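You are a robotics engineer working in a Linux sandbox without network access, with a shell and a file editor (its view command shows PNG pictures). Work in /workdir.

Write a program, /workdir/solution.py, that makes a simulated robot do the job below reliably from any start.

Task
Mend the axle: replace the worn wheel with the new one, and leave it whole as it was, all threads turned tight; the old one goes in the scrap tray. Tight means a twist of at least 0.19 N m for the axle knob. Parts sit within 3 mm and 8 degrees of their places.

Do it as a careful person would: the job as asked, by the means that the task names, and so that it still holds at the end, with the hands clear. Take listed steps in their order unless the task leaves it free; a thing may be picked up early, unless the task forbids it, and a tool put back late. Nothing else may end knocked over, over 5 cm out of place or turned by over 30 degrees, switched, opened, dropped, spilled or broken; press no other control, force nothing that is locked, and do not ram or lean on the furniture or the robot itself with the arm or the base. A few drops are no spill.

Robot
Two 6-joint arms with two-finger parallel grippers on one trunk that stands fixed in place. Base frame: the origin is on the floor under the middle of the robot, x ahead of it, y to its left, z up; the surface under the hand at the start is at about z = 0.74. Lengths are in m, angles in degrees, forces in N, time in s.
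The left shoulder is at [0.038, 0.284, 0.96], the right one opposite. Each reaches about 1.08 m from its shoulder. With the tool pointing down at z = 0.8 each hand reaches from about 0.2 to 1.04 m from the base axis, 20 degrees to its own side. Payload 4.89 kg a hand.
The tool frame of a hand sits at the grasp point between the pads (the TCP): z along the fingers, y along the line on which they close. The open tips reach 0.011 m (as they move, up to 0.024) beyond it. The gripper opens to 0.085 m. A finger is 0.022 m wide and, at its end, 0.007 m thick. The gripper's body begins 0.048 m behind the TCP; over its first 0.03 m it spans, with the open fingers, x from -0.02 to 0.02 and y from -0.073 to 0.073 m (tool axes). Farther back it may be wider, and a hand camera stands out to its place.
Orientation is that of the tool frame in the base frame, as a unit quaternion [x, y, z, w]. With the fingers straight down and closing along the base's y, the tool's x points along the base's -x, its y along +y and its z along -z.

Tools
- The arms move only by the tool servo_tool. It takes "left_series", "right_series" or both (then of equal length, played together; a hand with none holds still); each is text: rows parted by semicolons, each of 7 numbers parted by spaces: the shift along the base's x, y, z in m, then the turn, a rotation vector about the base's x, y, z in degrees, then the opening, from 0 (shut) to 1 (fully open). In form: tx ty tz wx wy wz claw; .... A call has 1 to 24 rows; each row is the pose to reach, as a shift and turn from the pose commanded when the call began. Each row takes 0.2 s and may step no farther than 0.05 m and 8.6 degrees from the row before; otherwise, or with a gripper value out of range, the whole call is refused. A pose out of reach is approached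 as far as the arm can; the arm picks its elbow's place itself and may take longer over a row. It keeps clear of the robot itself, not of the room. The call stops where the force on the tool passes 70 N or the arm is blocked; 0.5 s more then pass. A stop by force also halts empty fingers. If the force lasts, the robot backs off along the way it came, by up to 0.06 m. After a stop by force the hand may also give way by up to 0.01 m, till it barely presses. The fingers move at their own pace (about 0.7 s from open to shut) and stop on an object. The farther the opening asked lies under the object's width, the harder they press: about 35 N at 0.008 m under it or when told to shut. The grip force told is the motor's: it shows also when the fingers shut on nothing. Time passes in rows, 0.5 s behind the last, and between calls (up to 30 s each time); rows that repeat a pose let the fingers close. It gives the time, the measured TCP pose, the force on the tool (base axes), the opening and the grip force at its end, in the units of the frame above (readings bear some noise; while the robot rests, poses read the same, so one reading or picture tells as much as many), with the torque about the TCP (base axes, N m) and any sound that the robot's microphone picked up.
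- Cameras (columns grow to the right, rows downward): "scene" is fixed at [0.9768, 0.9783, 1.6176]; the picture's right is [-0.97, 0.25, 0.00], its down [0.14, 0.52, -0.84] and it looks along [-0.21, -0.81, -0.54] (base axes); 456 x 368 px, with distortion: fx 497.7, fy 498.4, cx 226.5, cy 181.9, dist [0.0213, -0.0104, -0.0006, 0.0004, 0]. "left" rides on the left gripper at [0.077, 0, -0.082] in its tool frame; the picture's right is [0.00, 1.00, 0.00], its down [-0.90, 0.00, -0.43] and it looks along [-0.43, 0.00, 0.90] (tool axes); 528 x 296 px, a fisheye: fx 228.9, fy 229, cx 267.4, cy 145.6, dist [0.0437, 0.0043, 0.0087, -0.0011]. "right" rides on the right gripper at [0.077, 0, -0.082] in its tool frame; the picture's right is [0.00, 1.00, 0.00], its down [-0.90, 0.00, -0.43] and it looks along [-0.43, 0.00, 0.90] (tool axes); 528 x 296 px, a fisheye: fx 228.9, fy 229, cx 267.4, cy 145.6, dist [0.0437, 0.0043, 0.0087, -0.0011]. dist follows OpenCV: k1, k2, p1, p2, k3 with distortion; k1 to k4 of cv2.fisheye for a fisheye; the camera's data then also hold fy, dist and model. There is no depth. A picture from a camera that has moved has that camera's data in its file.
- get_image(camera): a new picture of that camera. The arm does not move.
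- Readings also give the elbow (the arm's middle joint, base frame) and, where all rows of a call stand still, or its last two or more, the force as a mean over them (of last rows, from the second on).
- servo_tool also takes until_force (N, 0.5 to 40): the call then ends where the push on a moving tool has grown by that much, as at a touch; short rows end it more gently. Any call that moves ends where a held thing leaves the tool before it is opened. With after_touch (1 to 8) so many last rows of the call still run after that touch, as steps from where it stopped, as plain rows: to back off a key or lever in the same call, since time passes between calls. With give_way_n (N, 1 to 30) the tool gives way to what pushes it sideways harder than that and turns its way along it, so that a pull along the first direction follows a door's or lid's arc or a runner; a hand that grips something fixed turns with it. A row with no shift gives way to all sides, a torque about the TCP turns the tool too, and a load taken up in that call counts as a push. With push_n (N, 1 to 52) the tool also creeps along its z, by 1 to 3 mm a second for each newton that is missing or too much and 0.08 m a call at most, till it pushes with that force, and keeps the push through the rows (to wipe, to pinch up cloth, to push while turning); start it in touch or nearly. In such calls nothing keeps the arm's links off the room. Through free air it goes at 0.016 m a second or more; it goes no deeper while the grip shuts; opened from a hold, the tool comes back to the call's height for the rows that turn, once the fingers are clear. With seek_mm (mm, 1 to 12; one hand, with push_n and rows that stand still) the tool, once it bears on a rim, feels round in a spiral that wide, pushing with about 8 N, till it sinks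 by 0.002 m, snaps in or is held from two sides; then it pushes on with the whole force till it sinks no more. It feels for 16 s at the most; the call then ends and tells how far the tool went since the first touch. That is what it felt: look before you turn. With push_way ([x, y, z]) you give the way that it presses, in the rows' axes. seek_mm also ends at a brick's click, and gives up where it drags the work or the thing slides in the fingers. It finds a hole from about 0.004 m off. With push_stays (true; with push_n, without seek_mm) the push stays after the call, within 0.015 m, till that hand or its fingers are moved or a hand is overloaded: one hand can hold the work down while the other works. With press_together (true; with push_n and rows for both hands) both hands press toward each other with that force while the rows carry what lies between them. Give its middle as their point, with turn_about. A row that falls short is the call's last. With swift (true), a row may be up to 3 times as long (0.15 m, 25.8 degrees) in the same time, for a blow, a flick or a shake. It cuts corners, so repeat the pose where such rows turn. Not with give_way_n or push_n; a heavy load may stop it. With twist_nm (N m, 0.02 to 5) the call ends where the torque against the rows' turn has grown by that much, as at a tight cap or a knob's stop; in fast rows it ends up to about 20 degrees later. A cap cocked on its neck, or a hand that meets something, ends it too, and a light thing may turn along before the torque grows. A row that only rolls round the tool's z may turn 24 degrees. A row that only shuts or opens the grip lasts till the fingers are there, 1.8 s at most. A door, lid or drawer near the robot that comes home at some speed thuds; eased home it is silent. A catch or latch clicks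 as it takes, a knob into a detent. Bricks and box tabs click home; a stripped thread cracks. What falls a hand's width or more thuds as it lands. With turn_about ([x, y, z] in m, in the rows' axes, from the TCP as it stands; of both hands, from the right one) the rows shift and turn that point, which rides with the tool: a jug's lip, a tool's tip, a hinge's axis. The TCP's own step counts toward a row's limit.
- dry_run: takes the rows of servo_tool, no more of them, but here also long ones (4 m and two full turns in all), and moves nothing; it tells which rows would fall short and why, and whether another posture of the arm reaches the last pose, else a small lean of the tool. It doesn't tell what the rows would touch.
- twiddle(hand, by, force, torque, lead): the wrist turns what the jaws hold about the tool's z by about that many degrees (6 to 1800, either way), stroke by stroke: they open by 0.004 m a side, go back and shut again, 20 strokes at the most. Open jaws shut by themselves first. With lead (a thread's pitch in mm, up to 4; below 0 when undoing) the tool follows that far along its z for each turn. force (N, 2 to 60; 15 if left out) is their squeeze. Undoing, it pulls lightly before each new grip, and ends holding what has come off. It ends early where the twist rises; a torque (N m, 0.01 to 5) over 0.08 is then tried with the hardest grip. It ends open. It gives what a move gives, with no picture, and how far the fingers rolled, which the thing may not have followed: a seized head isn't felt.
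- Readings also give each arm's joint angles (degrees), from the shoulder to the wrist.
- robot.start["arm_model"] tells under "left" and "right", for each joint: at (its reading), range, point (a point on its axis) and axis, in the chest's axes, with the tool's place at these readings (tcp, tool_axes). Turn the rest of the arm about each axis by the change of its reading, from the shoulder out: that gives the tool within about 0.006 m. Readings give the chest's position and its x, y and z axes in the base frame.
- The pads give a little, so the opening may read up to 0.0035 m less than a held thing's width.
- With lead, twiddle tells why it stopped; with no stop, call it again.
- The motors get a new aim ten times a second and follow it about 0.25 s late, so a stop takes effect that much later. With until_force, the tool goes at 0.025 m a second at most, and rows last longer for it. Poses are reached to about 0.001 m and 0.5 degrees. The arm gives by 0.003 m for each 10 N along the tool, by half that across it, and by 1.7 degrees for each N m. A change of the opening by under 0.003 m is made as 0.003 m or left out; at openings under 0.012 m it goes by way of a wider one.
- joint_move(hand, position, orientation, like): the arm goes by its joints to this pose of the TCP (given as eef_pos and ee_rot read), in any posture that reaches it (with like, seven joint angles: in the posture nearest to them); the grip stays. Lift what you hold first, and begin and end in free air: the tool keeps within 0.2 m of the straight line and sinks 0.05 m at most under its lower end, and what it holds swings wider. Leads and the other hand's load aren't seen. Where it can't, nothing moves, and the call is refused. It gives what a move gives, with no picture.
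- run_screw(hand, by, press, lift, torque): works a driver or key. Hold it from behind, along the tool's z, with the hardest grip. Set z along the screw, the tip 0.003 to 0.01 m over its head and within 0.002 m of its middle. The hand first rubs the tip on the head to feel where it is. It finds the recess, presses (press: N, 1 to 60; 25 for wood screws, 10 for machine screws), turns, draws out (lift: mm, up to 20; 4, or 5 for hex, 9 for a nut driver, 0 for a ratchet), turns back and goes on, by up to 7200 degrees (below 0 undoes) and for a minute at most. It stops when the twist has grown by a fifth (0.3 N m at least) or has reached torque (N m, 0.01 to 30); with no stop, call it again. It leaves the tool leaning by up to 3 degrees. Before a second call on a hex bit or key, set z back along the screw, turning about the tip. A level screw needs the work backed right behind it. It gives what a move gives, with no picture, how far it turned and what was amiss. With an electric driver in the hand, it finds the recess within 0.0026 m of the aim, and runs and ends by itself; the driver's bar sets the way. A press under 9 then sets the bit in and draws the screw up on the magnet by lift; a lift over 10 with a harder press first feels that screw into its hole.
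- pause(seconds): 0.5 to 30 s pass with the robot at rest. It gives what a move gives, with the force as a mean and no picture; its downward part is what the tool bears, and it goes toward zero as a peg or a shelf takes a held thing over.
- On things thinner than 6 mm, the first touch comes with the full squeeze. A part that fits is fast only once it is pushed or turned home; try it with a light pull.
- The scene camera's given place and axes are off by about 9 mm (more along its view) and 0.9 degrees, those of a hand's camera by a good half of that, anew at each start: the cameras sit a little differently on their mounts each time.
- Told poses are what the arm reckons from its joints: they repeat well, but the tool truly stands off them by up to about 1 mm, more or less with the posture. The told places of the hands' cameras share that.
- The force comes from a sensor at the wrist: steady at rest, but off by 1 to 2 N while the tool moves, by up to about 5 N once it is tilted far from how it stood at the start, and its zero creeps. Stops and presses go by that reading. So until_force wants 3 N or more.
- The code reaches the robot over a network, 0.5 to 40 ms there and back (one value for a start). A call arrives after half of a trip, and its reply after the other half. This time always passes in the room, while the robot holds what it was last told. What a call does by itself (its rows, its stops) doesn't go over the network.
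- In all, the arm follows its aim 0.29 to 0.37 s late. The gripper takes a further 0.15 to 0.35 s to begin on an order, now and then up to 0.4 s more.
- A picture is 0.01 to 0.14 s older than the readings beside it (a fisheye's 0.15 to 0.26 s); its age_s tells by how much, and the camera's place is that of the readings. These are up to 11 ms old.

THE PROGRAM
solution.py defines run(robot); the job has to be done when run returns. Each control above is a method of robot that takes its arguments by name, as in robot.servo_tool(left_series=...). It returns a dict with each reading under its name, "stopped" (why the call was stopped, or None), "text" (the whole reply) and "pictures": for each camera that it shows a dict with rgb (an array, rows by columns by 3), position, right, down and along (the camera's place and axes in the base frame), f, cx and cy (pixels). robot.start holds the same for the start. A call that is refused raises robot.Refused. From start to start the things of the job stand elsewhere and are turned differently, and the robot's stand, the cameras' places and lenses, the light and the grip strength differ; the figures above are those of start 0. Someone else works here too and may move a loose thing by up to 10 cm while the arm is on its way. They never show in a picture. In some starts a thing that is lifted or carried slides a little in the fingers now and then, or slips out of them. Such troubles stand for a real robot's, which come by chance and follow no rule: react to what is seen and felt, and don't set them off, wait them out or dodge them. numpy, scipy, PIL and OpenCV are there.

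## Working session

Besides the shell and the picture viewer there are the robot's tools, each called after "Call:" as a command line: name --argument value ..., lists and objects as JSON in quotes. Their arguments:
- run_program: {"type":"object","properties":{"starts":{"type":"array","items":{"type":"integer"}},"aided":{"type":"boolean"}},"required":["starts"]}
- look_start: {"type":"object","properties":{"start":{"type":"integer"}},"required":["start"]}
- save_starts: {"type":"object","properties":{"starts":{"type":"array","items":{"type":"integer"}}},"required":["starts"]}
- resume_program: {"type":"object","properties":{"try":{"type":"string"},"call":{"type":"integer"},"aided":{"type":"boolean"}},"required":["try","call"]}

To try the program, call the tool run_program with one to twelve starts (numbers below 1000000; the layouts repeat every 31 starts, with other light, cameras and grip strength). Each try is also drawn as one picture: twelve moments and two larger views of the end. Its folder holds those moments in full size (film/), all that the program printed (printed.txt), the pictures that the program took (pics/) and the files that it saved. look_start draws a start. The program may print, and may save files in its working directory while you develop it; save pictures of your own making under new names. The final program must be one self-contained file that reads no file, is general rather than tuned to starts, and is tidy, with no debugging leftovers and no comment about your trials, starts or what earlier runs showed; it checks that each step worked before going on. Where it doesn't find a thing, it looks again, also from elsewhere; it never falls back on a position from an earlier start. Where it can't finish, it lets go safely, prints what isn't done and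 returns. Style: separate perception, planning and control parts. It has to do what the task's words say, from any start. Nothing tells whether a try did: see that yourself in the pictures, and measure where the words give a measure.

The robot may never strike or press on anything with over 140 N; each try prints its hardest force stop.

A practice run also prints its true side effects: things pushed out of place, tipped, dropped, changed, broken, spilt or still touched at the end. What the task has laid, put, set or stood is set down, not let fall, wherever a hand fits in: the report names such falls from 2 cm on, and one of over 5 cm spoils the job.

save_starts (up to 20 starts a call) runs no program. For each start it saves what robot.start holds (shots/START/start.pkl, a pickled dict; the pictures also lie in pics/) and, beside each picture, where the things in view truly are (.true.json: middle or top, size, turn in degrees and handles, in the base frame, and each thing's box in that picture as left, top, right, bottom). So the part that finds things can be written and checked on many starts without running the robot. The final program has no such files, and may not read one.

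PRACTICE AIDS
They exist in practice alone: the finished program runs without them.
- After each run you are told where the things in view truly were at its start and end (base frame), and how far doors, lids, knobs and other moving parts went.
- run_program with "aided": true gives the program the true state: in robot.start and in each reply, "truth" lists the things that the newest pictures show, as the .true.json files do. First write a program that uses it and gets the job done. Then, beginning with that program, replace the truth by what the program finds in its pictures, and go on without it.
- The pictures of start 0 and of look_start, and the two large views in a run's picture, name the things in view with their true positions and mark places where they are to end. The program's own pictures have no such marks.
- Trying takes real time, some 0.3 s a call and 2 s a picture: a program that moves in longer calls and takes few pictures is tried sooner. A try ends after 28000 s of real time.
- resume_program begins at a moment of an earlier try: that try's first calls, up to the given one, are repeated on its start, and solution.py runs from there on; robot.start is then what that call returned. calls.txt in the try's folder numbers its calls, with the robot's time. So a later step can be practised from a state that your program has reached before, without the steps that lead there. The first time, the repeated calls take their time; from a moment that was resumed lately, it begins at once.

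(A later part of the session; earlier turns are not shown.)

Call:
run_program --starts '[39,54,52]' --aided true

```text
start 39: the program ran to its end; ended at 880 s after 450 calls; force stops 0; side effects: none; picture: runs/013_start39/film.png
truly, at the start (base frame, m): wheel middle [0.85, -0.1, 0.789], turned 90.0 degrees; wheel middle [0.882, 0.063, 0.749], turned 114.0 degrees; long spacer middle [0.85, -0.1, 0.844], turned 90.0 degrees; wheel middle [0.85, -0.1, 0.867], turned 90.0 degrees; wheel middle [0.85, -0.1, 0.899], turned 90.0 degrees; axle knob middle [0.85, -0.1, 0.918], turned 90.0 degrees; worn wheel middle [0.85, -0.1, 0.821], turned 90.0 degrees; scrap tray top [0.839, 0.214, 0.744], turned 77.0 degrees; axle leaflet middle [0.602, -0.096, 0.873], turned 87.0 degrees
truly, at the end (base frame, m): wheel middle [0.85, -0.1, 0.789], turned 90.0 degrees; wheel middle [0.85, -0.1, 0.821], turned 113.0 degrees; long spacer middle [0.85, -0.1, 0.844], turned 88.0 degrees; wheel middle [0.85, -0.1, 0.867], turned 90.0 degrees; wheel middle [0.851, -0.1, 0.899], turned -65.0 degrees; axle knob middle [0.85, -0.1, 0.918], turned 168.0 degrees; worn wheel middle [0.839, 0.213, 0.753], turned 124.0 degrees; scrap tray top [0.839, 0.214, 0.744], turned 77.0 degrees
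 (right hand): it sank and bears again, or is held from two sides; the commanded pose is now the measured one
 339   648 thread [-1.357 0.5952 6.3] False
 340   657 seek [-0.4572 0.3952 6.4] stopped in row 3 (right hand): it sank and bears again, or is held from two sides; the commanded pose is now the measured one
 341   658 thread [-0.4572 0.2952 6.4] False
 342   676 seek [-0.5572 -0.4048 6.3] None
Trying again: the wheel does not go down to its seat
Trying again: the arm stopped on its way: stopped in row 7 (right hand): the held thing left the tool; the commanded pose is now the measured one
 350   688 stray [0.8132 -0.2627 0.748] 0.8557
 353   692 inspect [0.8132 -0.2627 0.748] [0.814 -0.2613 0.748] [0 0 1] 0.9745
 357   700 inspect [0.8141 -0.2617 0.748] [0 0 1] 0.9018 ([0.8142 -0.2615 0.7471], [-0.0016 -0.0184 0.9998]) 0.8891
 357   700 move wheel right [0.8141 -0.2617 0.7618 -7.5 0] 0 axle None
 360   705 confirm wheel [0.8133 -0.2619 0.748] [-0.8212 -0.1829 0] 0.9191
 365   711 held wheel [0.0197 -0.5793] -1.607 0.7972
 370   718 held wheel [0.0869 -0.8392] -2.983 0.7775
 374   727 thread [-0.7034 0.0168 -0.0991] False
 374   727 put wheel axle [-0.7034 0.0168 -0.0991]
 378   733 seated? wheel [-0.7284 -0.582 0] 0.8949
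 378   733 move knob right [0.7762 -0.2502 0.7645 22.5 0] 0 axle None
 382   738 confirm knob [0.771 -0.2489 0.7475] [-5.224 1.297 0] 0.9828
 387   744 held knob [1.688 -2.094] -1.485 0.8651
 392   751 held knob [0.1044 -0.082] 0.7966 0.8066
 395   756 thread [-0.8818 -0.031 0.001] True
 395   756 put knob axle [-0.8818 -0.031 0.001]
 399   761 seated? knob [-0.7298 -0.4887 0] 0.9428
 399   761 STEP tightening the knob
 403   775 screw 319.8 [0.8511 -0.0994 0.9408 -146.6 -0.2853] 0.04 None
 408   787 screw 639.8 [0.8507 -0.0998 0.9407 -146.6 -0.4608] 0.04 None
 413   799 screw 959.9 [0.8506 -0.0996 0.939 -146.8 -0.0328] 0.04 None
 418   811 screw 1280 [0.8506 -0.0997 0.937 -146.9 -0.0326] 0.03 None
 423   823 screw 1599 [0.8504 -0.0998 0.9368 -146.6 -0.1426] 0.04 None
 428   835 screw 1919 [0.8508 -0.0998 0.9342 -146.5 -0.1427] 0.02 None
 434   850 screw 2146 [0.8496 -0.0995 0.9338 -54.26 -0.102] -0.23 stopped in row 7 (right hand): the torque grew by the amount asked; the commanded pose is now the measured one
 441   861 tighten 169.6 0.25 -0.01
 442   862 tighten 167.6 0.31 -0.01
 447   872 knob top 0.9248
 448   874 STEP the last check
The axle is mended and the worn wheel is in the scrap tray.
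real 1221 s, sim 880 s, calls 450

start 54: the program ran to its end; ended at 833 s after 427 calls; force stops 0; side effects: none; picture: runs/013_start54/film.png
truly, at the start (base frame, m): wheel middle [0.85, -0.1, 0.789], turned 90.0 degrees; wheel middle [0.895, 0.157, 0.749], turned 34.0 degrees; long spacer middle [0.85, -0.1, 0.844], turned 90.0 degrees; wheel middle [0.85, -0.1, 0.867], turned 90.0 degrees; wheel middle [0.85, -0.1, 0.899], turned 90.0 degrees; axle knob middle [0.85, -0.1, 0.918], turned 90.0 degrees; worn wheel middle [0.85, -0.1, 0.821], turned 90.0 degrees; scrap tray top [0.712, 0.177, 0.744], turned 65.0 degrees; axle leaflet middle [0.641, -0.186, 0.873], turned 109.0 degrees; scrap tray middle [0.712, 0.177, 0.755], turned 65.0 degrees
truly, at the end (base frame, m): wheel middle [0.85, -0.1, 0.789], turned 90.0 degrees; wheel middle [0.85, -0.1, 0.821], turned 38.0 degrees; long spacer middle [0.85, -0.1, 0.844], turned 96.0 degrees; wheel middle [0.851, -0.1, 0.867], turned 87.0 degrees; short spacer middle [0.851, -0.1, 0.883], turned 84.0 degrees; wheel middle [0.851, -0.1, 0.899], turned 92.0 degrees; axle knob middle [0.85, -0.1, 0.918], turned 175.0 degrees; worn wheel middle [0.712, 0.176, 0.753], turned 20.0 degrees; scrap tray top [0.712, 0.177, 0.744], turned 65.0 degrees
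1 -0.3246 0.7471] [-0.0128 0.7864 0] 0.9265
 302   582 held short spacer [16.58 -15.45] -31.9 0.9446
 307   592 held short spacer [1.216 -1.436] 3.925 0.4892
 311   602 thread [0.2799 0.2388 0.0007] False
 311   602 put short spacer axle [0.2799 0.2388 0.0007]
 315   609 seated? short spacer [-0.5962 -0.6354 0] 0.8032
 315   609 move wheel right [0.4515 -0.2006 0.7629 -22.5 0] 0 axle None
 319   616 confirm wheel [0.4409 -0.218 0.7491] [-10.56 -17.38 0] 0.03239
Trying again: the wheel is not where it was
 324   621 stray [0.4239 -0.1222 0.7491] 0.9137
 327   625 inspect [0.4239 -0.1222 0.7491] [0.4263 -0.1209 0.7491] [0 0 1] 0.9928
 330   630 inspect [0.426 -0.1208 0.7491] [0 0 1] 0.888 ([0.4263 -0.1211 0.7482], [-0.0131 0.0082 0.9999]) 0.9149
 330   630 move wheel right [0.426 -0.1208 0.7629 -22.5 0] 0 axle None
 333   633 confirm wheel [0.4256 -0.1204 0.7491] [-0.4069 0.3882 0] 0.956
 338   639 held wheel [0.5323 -0.8813] -1.869 0.8477
 344   650 held wheel [0.9029 -1.536] -3.859 0.7453
 348   658 thread [-0.4024 0.0436 -0.4006] False
 348   658 put wheel axle [-0.4024 0.0436 -0.4006]
 352   664 seated? wheel [-0.5276 -0.1821 0] 0.8696
 352   664 move knob right [0.8756 -0.3503 0.7656 -30 0] 0 axle None
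 356   668 confirm knob [0.8757 -0.3495 0.7486] [0.1553 0.762 0] 0.9666
 361   675 held knob [2.682 -3.523] -2.784 0.8092
 366   682 held knob [2.093 -2.863] -1.093 0.808
 369   687 thread [-0.0915 0.1001 3.999] True
 370   704 seek [-0.4915 0.3001 -0.1006] None
 370   704 put knob axle [-0.4915 0.3001 -0.1006]
 374   710 seated? knob [-0.5886 0.07 0] 0.916
 374   710 STEP tightening the knob
 378   723 screw 320.5 [0.8505 -0.0997 0.9425 -147.1 0.2198] 0.04 None
 383   735 screw 640.4 [0.8505 -0.0998 0.941 -147.3 -0.5041] 0.01 None
 388   746 screw 960.5 [0.8507 -0.0996 0.9392 -147.1 -0.3622] 0.04 None
 393   758 screw 1280 [0.8507 -0.0995 0.9385 -147 -0.0325] 0.03 None
 398   769 screw 1600 [0.8506 -0.0996 0.9369 -146.8 -0.3623] 0.02 None
 404   787 screw 1920 [0.8506 -0.0995 0.936 -146.6 -0.2853] 0.05 None
 410   802 screw 2146 [0.8496 -0.0995 0.9352 -52.98 0.1022] -0.2 stopped in row 7 (right hand): the torque grew by the amount asked; the commanded pose is now the measured one
 417   812 tighten 169.4 0.26 0
 418   814 tighten 167.4 0.26 0
 419   814 tighten 165.4 0.3 0
 420   816 tighten 163.6 0.32 0
 425   825 knob top 0.9261
 426   828 STEP the last check
The axle is mended and the worn wheel is in the scrap tray.
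real 1044 s, sim 833 s, calls 427

start 52: the program ran to its end; ended at 721 s after 382 calls; force stops 0; side effects: none; picture: runs/013_start52/film.png
truly, at the start (base frame, m): wheel middle [0.85, 0.15, 0.789], turned -90.0 degrees; wheel middle [0.773, 0.015, 0.749], turned -170.0 degrees; long spacer middle [0.85, 0.15, 0.844], turned -90.0 degrees; wheel middle [0.85, 0.15, 0.867], turned -90.0 degrees; wheel middle [0.85, 0.15, 0.899], turned -90.0 degrees; axle knob middle [0.85, 0.15, 0.918], turned -90.0 degrees; worn wheel middle [0.85, 0.15, 0.821], turned -90.0 degrees; scrap tray top [0.958, -0.17, 0.744], turned -61.0 degrees
truly, at the end (base frame, m): wheel middle [0.85, 0.15, 0.789], turned -90.0 degrees; wheel middle [0.85, 0.15, 0.821], turned -162.0 degrees; long spacer middle [0.85, 0.15, 0.844], turned -88.0 degrees; wheel middle [0.85, 0.15, 0.867], turned -86.0 degrees; short spacer middle [0.85, 0.15, 0.883], turned -89.0 degrees; wheel middle [0.85, 0.15, 0.899], turned -89.0 degrees; axle knob middle [0.85, 0.15, 0.918], turned -9.0 degrees; worn wheel middle [0.97, -0.162, 0.753], turned -59.0 degrees; scrap tray top [0.958, -0.17, 0.744], turned -61.0 degrees
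7] -1.333 0.6493
 259   475 thread [0.491 -0.1677 49.5] False
 260   496 seek [-0.509 -0.7677 -0.3973] None
 260   496 put wheel axle [-0.509 -0.7677 -0.3973]
 264   504 seated? wheel [-0.7512 0.2453 0] 0.7912
 264   504 move short spacer left [0.6757 0.0749 0.7662 -15 0] 0 axle None
 267   508 confirm short spacer [0.675 0.0759 0.747] [-0.702 1.052 0] 0.8957
 272   514 held short spacer [-0.4279 0.5133] 1.7 0.8971
 277   520 held short spacer [0.0099 0.4324] 2.49 0.8486
 281   530 thread [-0.1246 -0.2547 -0.102] False
 281   530 put short spacer axle [-0.1246 -0.2547 -0.102]
 285   536 seated? short spacer [-0.3903 0.2536 0] 0.7885
 285   536 move wheel left [0.7509 0.2754 0.7628 0 0] 0 axle None
 289   540 confirm wheel [0.7504 0.2756 0.749] [-0.4845 0.2079 0] 0.9337
 294   546 held wheel [-0.2351 0.7678] -1.133 0.8357
 299   553 held wheel [-0.6749 1.853] -1.316 0.7951
 303   560 thread [-0.0065 -0.3781 17.3] False
 304   567 seek [-1.206 -0.4781 -0.4] stopped in row 3 (left hand): it sank and bears again, or is held from two sides; the commanded pose is now the measured one
 304   567 put wheel axle [-1.206 -0.4781 -0.4]
 308   573 seated? wheel [-1.208 0.4629 0] 0.8415
 308   573 move knob left [0.7252 0.1752 0.7655 7.5 0] 0 axle None
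 312   577 confirm knob [0.7249 0.1756 0.7485] [-0.302 0.4126 0] 0.9796
 317   583 held knob [1.006 -0.7628] -1.86 0.7643
 322   590 held knob [0.4967 0.0548] -0.05563 0.7596
 326   597 thread [-0.6 -0.5395 -0.1026] False
 326   597 put knob axle [-0.6 -0.5395 -0.1026]
 330   602 seated? knob [-0.4682 0.0786 0] 0.9763
 330   602 STEP tightening the knob
 334   615 screw 319.8 [0.8499 0.1499 0.9423 -169.3 -0.1034] 0.04 None
 339   628 screw 639.5 [0.8501 0.1497 0.9406 -169.3 -0.0928] 0.04 None
 344   642 screw 959.5 [0.8501 0.1496 0.94 -169.4 -0.2071] 0.03 None
 349   653 screw 1280 [0.8504 0.1496 0.9382 -169.8 -0.2283] 0.04 None
 354   664 screw 1599 [0.8495 0.1496 0.9365 -169.6 0] 0.04 None
 359   676 screw 1919 [0.8497 0.1498 0.9353 -169.4 -0.0719] 0.02 None
 365   691 screw 2146 [0.85 0.1492 0.9352 -76.19 -0.0195] -0.22 stopped in row 7 (left hand): the torque grew by the amount asked; the commanded pose is now the measured one
 372   701 tighten 146.8 0.23 -0.01
 373   702 tighten 144.8 0.26 -0.01
 374   704 tighten 142.8 0.27 -0.01
 375   705 tighten 140.8 0.32 -0.01
 380   714 knob top 0.9262
 381   717 STEP the last check
The axle is mended and the worn wheel is in the scrap tray.
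real 920 s, sim 722 s, calls 382
```

```bash
cd /workdir; ls runs
```

```text
003_start5
004_start5
005_start5
006_start5
007_start5
008_start5
009_start5
010_start5
011_start5
012_start5
013_start39
013_start52
013_start54
```

```bash
cd /workdir; grep -v "unscrew\| screw \|tighten " runs/013_start39/printed.txt | cut -c1-190
```

```text
   0     0 STEP finding the axle
   2     5 STEP measuring the axle
   8    16 knob (([0.85 -0.1048 0.9175], [0 0 1], 0.9273), ([0.8457 -0.0988 0.9175], [0 0 1], 0.8868))
  11    22 knob top 0.925
  30    46 calibrated right [2.741 3.007 -6.349 6.721 -1.152 0.4571] [0.8508 -0.1003 0.9159] 0.6306
  30    46 STEP finding the wheels and the tray
  30    46 things [0.6028 -0.0863 87] [0.839 0.208 76] [0.8508 -0.1003 0] (-2.936, 2.342, -3.631, -3.991)
  30    46 new [0.8828 0.0616 0.748] [0 0 1] 0.7952
  30    46 STEP undoing the knob
  69   145 STEP taking the axle apart
  69   145 move knob right [0.8508 -0.1003 0.9425 15 0] 0 table [0.7758 -0.2503 0.739]
  75   156 held knob [-0.5385 -0.0041] 2.017 0.82
  80   162 held knob [0.4032 -1.512] 0.3471 0.8226
  82   167 put knob table [0.4301 0.0834 -0.1011]
  84   171 move wheel right [0.8508 -0.1003 0.9118 15 0] 0 table [0.7758 -0.3503 0.739]
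  91   183 held wheel [-1.169 -0.252] -2.044 0.724
  96   191 held wheel [-0.464 -0.8281] -2.694 0.7812
  98   196 put wheel table [-0.3262 0.6361 0.5006]
 100   200 move short spacer right [0.8508 -0.1003 0.9012 15 0] 0 table [0.8758 -0.2503 0.739]
 107   211 held short spacer [11.93 15.05] -21.53 0.6046
 112   219 held short spacer [0.2414 -0.786] -4.453 0.6842
 114   224 put short spacer table [-0.3314 -0.124 -0.0022]
 116   228 move wheel right [0.8466 -0.1045 0.8824 45 35] 35 table [0.6758 -0.4003 0.739]
 123   240 held wheel [10.08 -14.42] 22.43 0.7095
 128   250 held wheel [2.402 -1.948] -1.325 0.7608
 130   254 put wheel table [-0.0077 0.0459 0.6268]
 132   258 move long spacer right [0.846 -0.1065 0.8571 52.5 35] 35 table [0.9758 -0.1503 0.739]
 139   272 held long spacer [7.302 -4.894] 13.53 0.766
 144   282 held long spacer [4.228 -2.777] 4.739 0.7821
 146   287 put long spacer table [0.2551 0.2573 -0.1049]
 148   291 STEP scrapping the worn wheel
 148   291 move worn wheel right [0.8478 -0.1055 0.8366 60 35] 35 table [0.4258 0.0497 0.739]
 155   304 held worn wheel [1.581 -1.312] -0.9069 0.5529
 161   319 held worn wheel [0.196 -2.451] -1.405 0.7048
 163   323 put worn wheel table [1.023 0.546 1.512]
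 165   328 move worn wheel left [0.4268 0.0502 0.7621 -45 0] 0 tray None
 186   358 calibrated left [-2.128 2.416 2.376 -6.86 -0.9525 -4.453] [0.4262 0.0485 0.7486] 0.3187
 186   358 move worn wheel left [0.4262 0.0485 0.7627 -45 0] 0 tray None
 189   364 confirm worn wheel [0.426 0.0484 0.7486] [-0.2049 -0.1153 0] 0.9669
 194   370 held worn wheel [-0.3544 0.63] 0.1037 0.8976
 200   381 held worn wheel [0.1901 -0.971] -4.82 0.6197
 200   381 tray [0.839 0.208 76] [0.839 0.213 77]
 202   386 put worn wheel tray [0.4221 0.1523 0.5252]
 204   392 STEP putting the axle together
 204   392 move wheel left [0.8828 0.0616 0.7618 -15 0] 0 table [0.4258 -0.0253 0.739]
 207   397 confirm wheel [0.8826 0.0623 0.748] [-0.1851 0.7157 0] 0.9273
 212   404 held wheel [0.275 -0.4149] -2.539 0.8101
 219   416 held wheel [0.696 11.51] -1.896 0.8094
 221   421 put wheel table [0.4956 -0.1488 -0.3009]
 223   425 move wheel right [0.4211 -0.0284 0.7644 30 35] 35 axle None
 230   438 confirm wheel [0.4264 -0.0236 0.748] [0.0632 1.773 0] 0.844
 235   444 held wheel [18.44 -16.8] 20.13 0.7699
 240   454 held wheel [16.94 -16.11] 20.08 0.7847
 244   461 thread [-0.1347 -0.0642 95.13] False
 245   473 seek [-0.2347 -0.0642 16.03] None
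 246   476 thread [-0.4347 -0.0642 0.0271] False
 246   476 put wheel axle [-0.4347 -0.0642 0.0271]
 250   485 seated? wheel [-0.0307 -0.5308 0] 0.8135
 250   485 move long spacer right [0.9721 -0.1568 0.7671 60 35] 35 axle None
 254   489 confirm long spacer [0.9759 -0.1519 0.753] [-0.1497 -1.864 0] 0.6638
 259   495 held long spacer [3.357 -2.351] 4.924 0.7058
 264   502 held long spacer [3.739 -1.514] -0.7574 0.8114
 268   509 thread [-0.7296 -0.1691 78.19] False
 269   518 seek [-1.23 -1.169 -0.0064] None
 269   518 put long spacer axle [-1.23 -1.169 -0.0064]
 273   527 seated? long spacer [0.0421 -0.8369 0] 0.7321
 273   527 move wheel right [0.6703 -0.4025 0.7644 22.5 35] 35 axle None
 277   532 confirm wheel [0.6752 -0.401 0.748] [-0.6336 -0.7826 0] 0.8464
 282   538 held wheel [3.114 -1.25] -1.185 0.761
 287   546 held wheel [2.655 -1.389] -0.06603 0.7462
 291   553 thread [-0.2257 -0.1205 48.78] False
 292   559 seek [-1.026 -0.3205 -0.7206] stopped in row 3 (right hand): it sank and bears again, or is held from two sides; the commanded pose is now the measured one
 292   559 put wheel axle [-1.026 -0.3205 -0.7206]
 296   566 seated? wheel [-0.4547 -0.8724 0] 0.7799
 296   566 move short spacer right [0.8755 -0.2504 0.7652 0 0] 0 axle None
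 300   571 confirm short spacer [0.8748 -0.2508 0.746] [-0.6751 -0.43 0] 0.9009
 305   577 held short spacer [1.484 -1.688] -2.206 0.6831
 310   584 held short spacer [-0.5987 1.614] -4.154 0.5632
 314   591 thread [-0.3805 0.0622 32.3] False
 315   607 seek [-2.58 0.1622 -0.0999] stopped in row 3 (right hand): it sank and bears again, or is held from two sides; the commanded pose is now the measured one
 315   607 put short spacer axle [-2.58 0.1622 -0.0999]
 319   614 seated? short spacer [-1.487 -0.2368 0] 0.8638
 319   614 move wheel right [0.7756 -0.3496 0.7618 -7.5 0] 0 axle None
 323   618 confirm wheel [0.7749 -0.3495 0.748] [-0.6996 0.136 0] 0.945
 328   625 held wheel [0.5656 -0.9382] -2.601 0.8619
 333   633 held wheel [0.3499 -0.6661] -3.338 0.7632
 337   642 thread [-0.2572 -0.0048 6.3] False
 338   646 seek [-1.357 0.7952 6.4] stopped in row 3 (right hand): it sank and bears again, or is held from two sides; the commanded pose is now the measured one
 339   648 thread [-1.357 0.5952 6.3] False
 340   657 seek [-0.4572 0.3952 6.4] stopped in row 3 (right hand): it sank and bears again, or is held from two sides; the commanded pose is now the measured one
 341   658 thread [-0.4572 0.2952 6.4] False
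 342   676 seek [-0.5572 -0.4048 6.3] None
Trying again: the wheel does not go down to its seat
Trying again: the arm stopped on its way: stopped in row 7 (right hand): the held thing left the tool; the commanded pose is now the measured one
 350   688 stray [0.8132 -0.2627 0.748] 0.8557
 353   692 inspect [0.8132 -0.2627 0.748] [0.814 -0.2613 0.748] [0 0 1] 0.9745
 357   700 inspect [0.8141 -0.2617 0.748] [0 0 1] 0.9018 ([0.8142 -0.2615 0.7471], [-0.0016 -0.0184 0.9998]) 0.8891
 357   700 move wheel right [0.8141 -0.2617 0.7618 -7.5 0] 0 axle None
 360   705 confirm wheel [0.8133 -0.2619 0.748] [-0.8212 -0.1829 0] 0.9191
 365   711 held wheel [0.0197 -0.5793] -1.607 0.7972
 370   718 held wheel [0.0869 -0.8392] -2.983 0.7775
 374   727 thread [-0.7034 0.0168 -0.0991] False
 374   727 put wheel axle [-0.7034 0.0168 -0.0991]
 378   733 seated? wheel [-0.7284 -0.582 0] 0.8949
 378   733 move knob right [0.7762 -0.2502 0.7645 22.5 0] 0 axle None
 382   738 confirm knob [0.771 -0.2489 0.7475] [-5.224 1.297 0] 0.9828
 387   744 held knob [1.688 -2.094] -1.485 0.8651
 392   751 held knob [0.1044 -0.082] 0.7966 0.8066
 395   756 thread [-0.8818 -0.031 0.001] True
 395   756 put knob axle [-0.8818 -0.031 0.001]
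 399   761 seated? knob [-0.7298 -0.4887 0] 0.9428
 399   761 STEP tightening the knob
 447   872 knob top 0.9248
 448   874 STEP the last check
The axle is mended and the worn wheel is in the scrap tray.
real 1221 s, sim 880 s, calls 450
```

```bash
cd /workdir && for r in 54 52; do echo == $r; grep -v "unscrew\| screw \|tighten \| put \|STEP" runs/013_start$r/printed.txt | cut -c1-150 | head -75; done
```

```text
== 54
   8    16 knob (([0.8526 -0.1027 0.9175], [0 0 1], 0.8745), ([0.8487 -0.1024 0.9175], [0 0 1], 0.8616))
  11    22 knob top 0.9261
  30    46 calibrated right [1.705 -1.372 4.604 -0.1201 3.007 3.152] [0.8508 -0.1001 0.9172] 0.2424
  30    46 things [0.6368 -0.1761 110] [0.712 0.175 65] [0.8508 -0.1001 0] (-2.947, 2.293, -3.679, -4.061)
  30    46 new [0.8968 0.1552 0.7491] [0 0 1] 0.7636
  69   141 move knob right [0.8508 -0.1001 0.9436 15 0] 0 table [0.8758 -0.3501 0.7401]
  75   152 held knob [0.8152 -1.502] -0.3695 0.8197
  80   159 held knob [1.921 -2.778] -1.814 0.8258
  84   168 move wheel right [0.8508 -0.1001 0.9129 15 0] 0 table [0.4508 -0.2001 0.7401]
  91   177 held wheel [-0.5424 -1.101] -3.496 0.7331
  97   188 held wheel [0.1556 -6.37] -2.483 0.8908
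 101   196 move short spacer right [0.8508 -0.1001 0.9023 15 0] 0 table [0.5008 -0.3251 0.7401]
 108   208 held short spacer [11.4 -6.607] 11.33 0.6143
 113   219 held short spacer [1.853 -2.852] -3.98 0.9027
 117   228 move wheel right [0.8466 -0.0959 0.8835 -45 35] 35 table [0.8508 -0.2501 0.7401]
 124   241 held wheel [11.92 -11.74] 17.23 0.7344
 129   253 held wheel [12.07 -12.83] 17.15 0.7462
 133   262 move long spacer right [0.8469 -0.0933 0.8582 -60 35] 35 table [0.7758 -0.4501 0.7401]
 140   277 held long spacer [8.77 -4.128] 7.697 0.7449
 145   290 held long spacer [10.12 -5.399] 12.55 0.7529
 149   298 move worn wheel right [0.8532 -0.1057 0.8377 112.5 35] 35 table [0.5258 0.1249 0.7401]
 156   313 held worn wheel [6.8 -1.903] -5.136 0.5575
 162   327 held worn wheel [0.0849 5.75] 10.79 0.6088
 166   336 move worn wheel left [0.5259 0.1258 0.7632 -15 0] 0 tray None
 187   365 calibrated left [4.102 3.144 -3.341 6.196 5.936 2.153] [0.5259 0.1254 0.7492] 0.3408
 187   365 move worn wheel left [0.5259 0.1254 0.7633 -15 0] 0 tray None
 190   371 confirm worn wheel [0.5256 0.1255 0.7492] [-0.3362 0.0842 0] 0.9652
 195   377 held worn wheel [-1.407 1.98] 0.2572 0.9098
 200   384 held worn wheel [-1.123 1.436] -2.533 0.8111
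 200   384 tray [0.712 0.175 65] [0.711 0.176 65]
 204   394 move wheel left [0.8968 0.1552 0.7629 -7.5 0] 0 table [0.5008 0.0999 0.7401]
 207   399 confirm wheel [0.8944 0.1572 0.7491] [-2.372 2.044 0] 0.9271
 212   405 held wheel [0.1317 0.0782] -1.943 0.8321
 217   414 held wheel [-0.6953 0.5341] -2.743 0.8578
 221   423 move wheel right [0.4948 0.1005 0.7655 -7.5 35] 35 axle None
 227   435 confirm wheel [0.501 0.1002 0.7491] [0.229 0.5208 0] 0.8052
 232   441 held wheel [15.92 -12.61] 17.06 0.7289
 237   451 held wheel [13.61 -13.34] 17.43 0.7675
 241   458 thread [-0.5154 0.2997 96.16] False
 242   467 seek [-0.7154 0.4997 16.06] None
 243   469 thread [-0.9154 0.3997 0.4643] False
 247   478 seated? wheel [0.1545 -0.7812 0] 0.786
 247   478 move long spacer right [0.7703 -0.4557 0.7682 45 35] 35 axle None
 251   484 confirm long spacer [0.7755 -0.4514 0.7541] [-0.4009 -1.287 0] 0.6061
 256   490 held long spacer [7.694 -4.996] 11.47 0.7673
 261   500 held long spacer [5.146 -1.563] -2.644 0.7246
 265   506 thread [-0.2641 0.9487 78.55] False
 266   516 seek [-1.064 1.049 0.1541] None
 270   524 seated? long spacer [0.2479 -0.1315 0] 0.6788
 270   524 move wheel right [0.8544 -0.2543 0.7655 127.5 35] 35 axle None
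 274   532 confirm wheel [0.8528 -0.2513 0.7491] [2 -1.763 0] 0.7905
 279   538 held wheel [17.17 -12.58] 16.37 0.6874
 284   548 held wheel [14.59 -11.76] 16.7 0.7311
 287   553 thread [0.0367 0.4336 64.27] True
 288   562 seek [-1.063 0.8336 -0.0275] stopped in row 3 (right hand): it sank and bears again, or is held from two sides; the commanded pose is now t
 292   569 seated? wheel [0.1084 0.161 0] 0.7825
 292   569 move short spacer right [0.5011 -0.3254 0.7663 -30 0] 0 axle None
 297   576 confirm short spacer [0.5011 -0.3246 0.7471] [-0.0128 0.7864 0] 0.9265
 302   582 held short spacer [16.58 -15.45] -31.9 0.9446
 307   592 held short spacer [1.216 -1.436] 3.925 0.4892
 311   602 thread [0.2799 0.2388 0.0007] False
 315   609 seated? short spacer [-0.5962 -0.6354 0] 0.8032
 315   609 move wheel right [0.4515 -0.2006 0.7629 -22.5 0] 0 axle None
 319   616 confirm wheel [0.4409 -0.218 0.7491] [-10.56 -17.38 0] 0.03239
Trying again: the wheel is not where it was
 324   621 stray [0.4239 -0.1222 0.7491] 0.9137
 327   625 inspect [0.4239 -0.1222 0.7491] [0.4263 -0.1209 0.7491] [0 0 1] 0.9928
 330   630 inspect [0.426 -0.1208 0.7491] [0 0 1] 0.888 ([0.4263 -0.1211 0.7482], [-0.0131 0.0082 0.9999]) 0.9149
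 330   630 move wheel right [0.426 -0.1208 0.7629 -22.5 0] 0 axle None
 333   633 confirm wheel [0.4256 -0.1204 0.7491] [-0.4069 0.3882 0] 0.956
 338   639 held wheel [0.5323 -0.8813] -1.869 0.8477
 344   650 held wheel [0.9029 -1.536] -3.859 0.7453
 348   658 thread [-0.4024 0.0436 -0.4006] False
 352   664 seated? wheel [-0.5276 -0.1821 0] 0.8696
 352   664 move knob right [0.8756 -0.3503 0.7656 -30 0] 0 axle None
== 52
   8    16 knob (([0.8534 0.1539 0.9175], [0 0 1], 0.9646), ([0.8456 0.1523 0.9175], [0 0 1], 0.9697))
  11    23 knob top 0.926
  30    47 calibrated left [-4.745 0.1782 -0.0867 2.486 -1.121 6.341] [0.8502 0.1504 0.9173] 0.308
  30    47 things [1.206 0.2404 -90] [0.961 -0.174 -59] [0.8502 0.1504 0] (-2.916, 2.367, -3.635, -4.006)
  30    47 new [0.7731 0.0171 0.749] [0 0 1] 0.8531
  68   140 move knob left [0.8502 0.1504 0.9435 -7.5 0] 0 table [0.7252 0.1754 0.74]
  74   151 held knob [0.1404 -0.2079] -0.5323 0.7458
  79   157 held knob [1.443 -1.577] -2.431 0.7692
  83   166 move wheel left [0.8502 0.1504 0.9128 -7.5 0] 0 table [0.7502 0.2754 0.74]
  90   175 held wheel [-0.8308 0.9754] -1.925 0.7495
  95   183 held wheel [-0.8573 0.9791] -2.097 0.8315
  99   192 move short spacer left [0.8502 0.1504 0.9022 -7.5 0] 0 table [0.6752 0.0754 0.74]
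 106   202 held short spacer [10.52 -7.762] -32.31 0.7908
 111   210 held short spacer [-1.309 0.9637] 1.787 0.7563
 115   220 move wheel left [0.8443 0.1512 0.8834 -7.5 35] 35 table [0.6252 0.1754 0.74]
 121   230 held wheel [2.305 -0.8749] -1.9 0.6258
 126   239 held wheel [3.391 -1.442] -1.134 0.7045
 130   248 move long spacer left [0.8424 0.1514 0.8581 -7.5 35] 35 table [0.8502 0.3254 0.74]
 136   260 held long spacer [4.91 -2.95] 11.66 0.7197
 141   270 held long spacer [3.942 -1.714] 4.65 0.7588
 145   278 move worn wheel left [0.8442 0.1512 0.8376 -7.5 35] 35 table [0.8752 -0.0246 0.74]
 152   292 held worn wheel [2.157 -0.3045] -2.052 0.6664
 157   302 held worn wheel [3.695 -0.8014] -0.7259 0.7323
 161   312 move worn wheel right [0.8697 -0.0257 0.7656 15 35] 35 tray None
 180   339 calibrated right [2.743 1.18 -5.612 2.087 5.573 0.7835] [0.8757 -0.0232 0.7485] 0.2369
 180   339 move worn wheel right [0.8698 -0.0247 0.7651 15 35] 35 tray None
 184   347 confirm worn wheel [0.8748 -0.0234 0.7485] [-0.9234 -0.2723 0] 0.9158
 189   353 held worn wheel [2.651 -0.528] -1.025 0.7424
 194   360 held worn wheel [4.12 -0.8758] -1.468 0.7545
 194   360 tray [0.961 -0.174 -59] [0.959 -0.169 -61]
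 198   371 move wheel left [0.7674 0.0187 0.7654 -15 35] 35 axle None
 202   380 confirm wheel [0.7735 0.0151 0.749] [0.3579 -1.99 0] 0.8179
 207   387 held wheel [2.094 -0.7582] -0.4292 0.5493
 212   394 held wheel [2.583 -0.8363] -0.7505 0.6439
 216   405 thread [0.3755 -0.4525 0.0674] False
 220   414 seated? wheel [0.1221 0.662 0] 0.7987
 220   414 move long spacer left [0.8426 0.3253 0.7681 0 35] 35 axle None
 224   419 confirm long spacer [0.8505 0.3261 0.754] [0.0374 0.7516 0] 0.8667
 229   425 held long spacer [2.561 -1.063] 2.768 0.6473
 234   432 held long spacer [7.937 -3.806] 11.64 0.7448
 238   443 thread [0.1213 -0.5218 -0.1229] False
 242   451 seated? long spacer [-0.5745 0.5176 0] 0.619
 242   451 move wheel left [0.62 0.1761 0.7654 -7.5 35] 35 axle None
 245   455 confirm wheel [0.626 0.176 0.749] [0.1203 0.73 0] 0.8231
 250   461 held wheel [1.951 -0.6289] -1.544 0.6106
 255   468 held wheel [2.834 -0.8517] -1.333 0.6493
 259   475 thread [0.491 -0.1677 49.5] False
 260   496 seek [-0.509 -0.7677 -0.3973] None
 264   504 seated? wheel [-0.7512 0.2453 0] 0.7912
 264   504 move short spacer left [0.6757 0.0749 0.7662 -15 0] 0 axle None
 267   508 confirm short spacer [0.675 0.0759 0.747] [-0.702 1.052 0] 0.8957
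 272   514 held short spacer [-0.4279 0.5133] 1.7 0.8971
 277   520 held short spacer [0.0099 0.4324] 2.49 0.8486
 281   530 thread [-0.1246 -0.2547 -0.102] False
 285   536 seated? short spacer [-0.3903 0.2536 0] 0.7885
 285   536 move wheel left [0.7509 0.2754 0.7628 0 0] 0 axle None
 289   540 confirm wheel [0.7504 0.2756 0.749] [-0.4845 0.2079 0] 0.9337
 294   546 held wheel [-0.2351 0.7678] -1.133 0.8357
 299   553 held wheel [-0.6749 1.853] -1.316 0.7951
 303   560 thread [-0.0065 -0.3781 17.3] False
 304   567 seek [-1.206 -0.4781 -0.4] stopped in row 3 (left hand): it sank and bears again, or is held from two sides; the commanded pose is now the 
 308   573 seated? wheel [-1.208 0.4629 0] 0.8415
 308   573 move knob left [0.7252 0.1752 0.7655 7.5 0] 0 axle None
 312   577 confirm knob [0.7249 0.1756 0.7485] [-0.302 0.4126 0] 0.9796
 317   583 held knob [1.006 -0.7628] -1.86 0.7643
 322   590 held knob [0.4967 0.0548] -0.05563 0.7596
 326   597 thread [-0.6 -0.5395 -0.1026] False
 330   602 seated? knob [-0.4682 0.0786 0] 0.9763
 380   714 knob top 0.9262
The axle is mended and the worn wheel is in the scrap tray.
real 920 s, sim 722 s, calls 382
```

View /workdir/runs/013_start39/film.png

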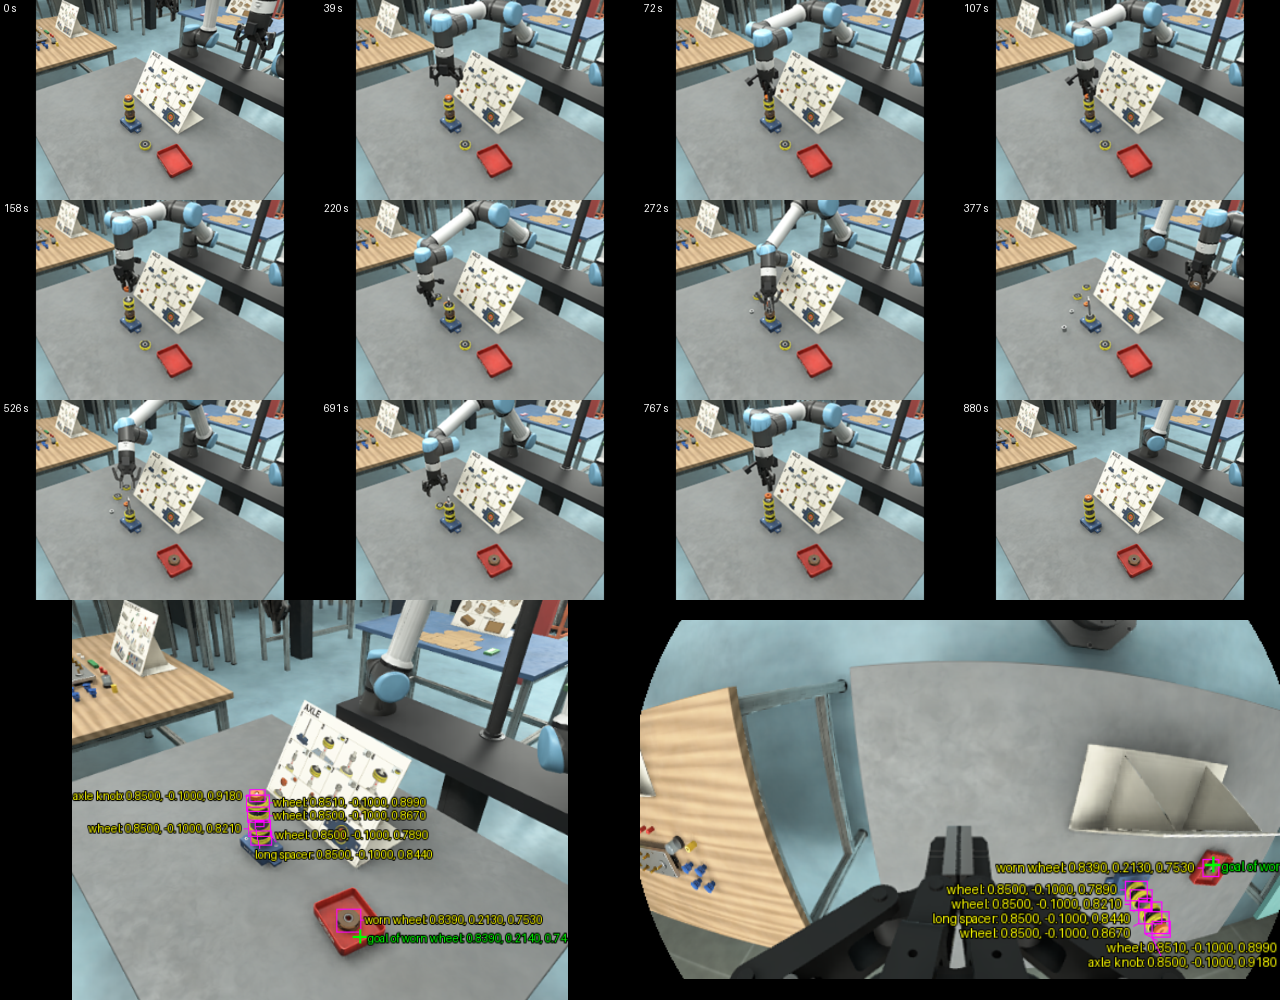

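```bash
cd /workdir && ls && wc -l src/*.py && cat build.sh && cat src/00_head.py
```

```text
build.sh
cam.py
dev.py
lab.py
layouts.pkl
lib0.py
m.py
mont.py
mont2.py
pics
rp.py
runs
shots
solution.py
src
start0
summ.py
t_coarse.py
t_plan.py
t_ring.py
t_size.py
v
  213 src/00_head.py
  221 src/10_perception.py
  121 src/12_rings.py
  101 src/14_parts.py
  248 src/20_planning.py
  168 src/22_moves.py
   92 src/30_control.py
  329 src/32_skills.py
  181 src/40_task.py
 1674 total
#!/bin/bash
# build.sh            dev build;  build.sh RUN CALL  dev build that replays RUN up to CALL;  build.sh final
cd /workdir
if [ "$1" = final ]; then python3 strip_notes.py; exit; fi
cat src/*.py dev.py > solution.py
if [ -n "$1" ]; then echo "RESUME = ('/workdir/runs/$1/log.pkl', $2)" >> solution.py; else echo "RESUME = None" >> solution.py; fi
"""Mend the axle: undo the knob, unstack down to the worn wheel, scrap that wheel,
restack with the new one and turn the knob tight.

The file has five parts: the world model, perception, planning, control and the task.
Lengths are in metres, angles in degrees and forces in newtons, all in the base frame.
"""
from copy import copy
from dataclasses import dataclass, field, replace
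from itertools import product

import cv2
import numpy as np
from scipy.optimize import least_squares
from scipy.spatial.transform import Rotation


# ======================================================================================
# World model
# ======================================================================================

UP = np.array([0.0, 0.0, 1.0])


@dataclass(frozen=True)
class Shape:
    """A ring-shaped part: its size, its colour and the circles that show on its faces.

    A circle is (radius, channel, sign); sign is 1 where the channel is higher inside it.
    boss is the height of a narrower foot under the part's body.
    """
    name: str
    radius: float
    height: float
    colour: str
    circles: tuple
    rounding: float = 0.0
    boss: float = 0.0

    @property
    def width(self):
        return 2 * self.radius


HUB = ((0.0067, "grey", -1), (0.0102, "grey", 1))
SPACER_END = ((0.0065, "grey", -1), (0.0107, "grey", 1))
WHEEL = Shape("wheel", 0.0256, 0.018, "yellow", HUB + ((0.0227, "yellow", -1),), 0.0042)
WORN_WHEEL = Shape("worn wheel", 0.025, 0.018, "brown", HUB, 0.003)
SHORT_SPACER = Shape("short spacer", 0.0107, 0.014, "grey", SPACER_END)
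LONG_SPACER = Shape("long spacer", 0.0107, 0.028, "grey", SPACER_END)
KNOB = Shape("knob", 0.0161, 0.017, "orange", ((0.0053, "orange", -1), (0.0161, "orange", 1)), boss=0.0045)

# The whole axle from the bottom up, with the height of each part's underside over the table.
STACK = ((WHEEL, 0.040), (SHORT_SPACER, 0.058), (WHEEL, 0.072), (LONG_SPACER, 0.090),
         (WHEEL, 0.118), (SHORT_SPACER, 0.136), (WHEEL, 0.150), (KNOB, 0.169))
KNOB_TOP = STACK[-1][1] + KNOB.height
AXLE_TIP = 0.1825
AXLE_RADIUS = 0.006
THREAD_LEAD = 0.0015
THREAD_LENGTH = 0.009
JIG_HALF = np.array([0.035, 0.07])
JIG_HEIGHT = 0.027
TRAY_HALF = np.array([0.063, 0.053])
TRAY_HEIGHT = 0.03
TRAY_FLOOR = 0.004
# The leaflet stands like a tent: its half width, and its front foot, ridge and back foot.
LEAFLET_HALF = 0.21
LEAFLET_SECTION = np.array([[-0.0965, 0.0], [0.0565, 0.265], [0.0965, 0.0]])
NOMINAL_TABLE = 0.74


class Mishap(Exception):
    """A step did not work; it may be tried again after a fresh look."""


class GiveUp(Exception):
    """The job cannot be finished."""


@dataclass(eq=False)
class Part:
    """A part and what is known of it. place: axle, table, tray, hand or lost."""
    shape: Shape
    seat: float
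    place: str
    centre: np.ndarray
    axis: np.ndarray = field(default_factory=UP.copy)

    @property
    def upright(self):
        return abs(self.axis[2]) > 0.99


@dataclass
class World:
    """Axle as x, y; jig, tray and leaflet as x, y, yaw."""
    table: float = NOMINAL_TABLE
    axle: np.ndarray = None
    jig: np.ndarray = None
    tray: np.ndarray = None
    leaflet: np.ndarray = None
    parts: list = field(default_factory=list)

    def on_axle(self, height):
        return np.array([*self.axle, self.table + height])

    def seated_centre(self, part):
        """Where a part comes to rest when it is put on the axle; the knob rests on its thread."""
        return self.on_axle(part.seat + part.shape.height / 2 + (THREAD_LENGTH if part.shape is KNOB else 0))

    def loose_parts(self, but=None):
        return [part for part in self.parts if part.place in ("table", "tray") and part is not but]

    def in_tray(self, points):
        return (np.abs(local(points, self.tray, self.table)[..., :2]) < TRAY_HALF).all(-1)

    def ground(self, point):
        """The height of the table, the jig or the tray's floor under a point."""
        if jig_distance(lift(point[:2], self.table), self) < -0.004:
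            return self.table + JIG_HEIGHT
        return self.table + (TRAY_FLOOR if self.tray is not None and self.in_tray(point) else 0)


def unit(v):
    return v / np.maximum(np.linalg.norm(v, axis=-1, keepdims=True), 1e-12)


def heading(yaw):
    """Level unit vector(s) at this yaw."""
    a = np.radians(yaw)
    return np.stack([np.cos(a), np.sin(a), np.zeros_like(a)], -1)


def lift(xy, z):
    return np.concatenate([xy, np.full_like(xy[..., :1], z)], -1)


def placed(points, poses, z):
    """Local points (K, 3) of things standing at poses (..., x y yaw), as (..., K, 3)."""
    poses = np.asarray(poses, float)[..., None, :]
    foot = np.concatenate([poses[..., :2], np.full_like(poses[..., :1], z)], -1)
    return (foot + points[:, :1] * heading(poses[..., 2])
            + points[:, 1:2] * heading(poses[..., 2] + 90) + points[:, 2:] * UP)


def local(points, pose, z):
    """Base points in the frame of a thing standing at pose (x, y, yaw)."""
    axes = np.array([heading(pose[2]), heading(pose[2] + 90), UP])
    return (points - [pose[0], pose[1], z]) @ axes.T


def grid(*axes):
    return np.stack(np.meshgrid(*axes, indexing="ij"), -1).reshape(-1, len(axes))


def span(half, step):
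    n = int(round(half / step))
    return np.arange(-n, n + 1) * step


def box_distance(points, low, high):
    """Signed distance from points to an axis-aligned box."""
    d = np.maximum(np.asarray(low) - points, points - np.asarray(high))
    return np.linalg.norm(np.maximum(d, 0), axis=-1) + np.minimum(d.max(-1), 0)


def middle_height(shape, axis):
    """How high a part's middle is over its lowest point."""
    return shape.height / 2 * np.abs(axis[..., 2]) + shape.radius * np.hypot(axis[..., 0], axis[..., 1])


def cylinder_distance(points, centre, axis, radius, height):
    along = (points - centre) @ axis
    across = np.linalg.norm(points - centre - along[..., None] * axis, axis=-1)
    return box_distance(np.stack([across, along], -1), [-radius, -height / 2], [radius, height / 2])


def leaflet_distance(points, world):
    p = local(points, world.leaflet, world.table)
    q = p[..., 1:]
    gaps, inside = [], True
    for a, b in zip(LEAFLET_SECTION, np.roll(LEAFLET_SECTION, -1, 0)):
        edge = b - a
        t = np.clip((q - a) @ edge / (edge @ edge), 0, 1)
        gaps.append(np.linalg.norm(q - a - t[..., None] * edge, axis=-1))
        inside = inside & ((q - a) @ [edge[1], -edge[0]] >= 0)
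    section = np.min(gaps, 0) * np.where(inside, -1, 1)
    d = np.stack([section, np.abs(p[..., 0]) - LEAFLET_HALF], -1)
    return np.linalg.norm(np.maximum(d, 0), axis=-1) + np.minimum(d.max(-1), 0)


def jig_distance(points, world):
    return box_distance(local(points, world.jig, world.table), [*-JIG_HALF, -1], [*JIG_HALF, JIG_HEIGHT])


def tray_distance(points, world, hollow=False):
    p = local(points, world.tray, world.table)
    outer = box_distance(p, [*-TRAY_HALF, -1], [*TRAY_HALF, TRAY_HEIGHT])
    if not hollow:
        return outer
    inner = TRAY_HALF - 0.003
    return np.maximum(outer, -box_distance(p, [*-inner, -1], [*inner, 1]))


def in_sight(eyes, points, world):
    """Whether neither the leaflet nor the axle's stack stands between eyes and points."""
    rays = np.linspace(*np.broadcast_arrays(points, eyes), 60)[1:]
    gaps = cylinder_distance(rays, world.on_axle(AXLE_TIP / 2), UP, WHEEL.radius, AXLE_TIP - 0.01)
    gaps = np.where(np.linalg.norm(points[..., :2] - world.axle, axis=-1) < AXLE_RADIUS, 1, gaps)
    if world.leaflet is not None:
        gaps = np.minimum(gaps, leaflet_distance(rays, world))
    return gaps.min(0) > 0.003
```

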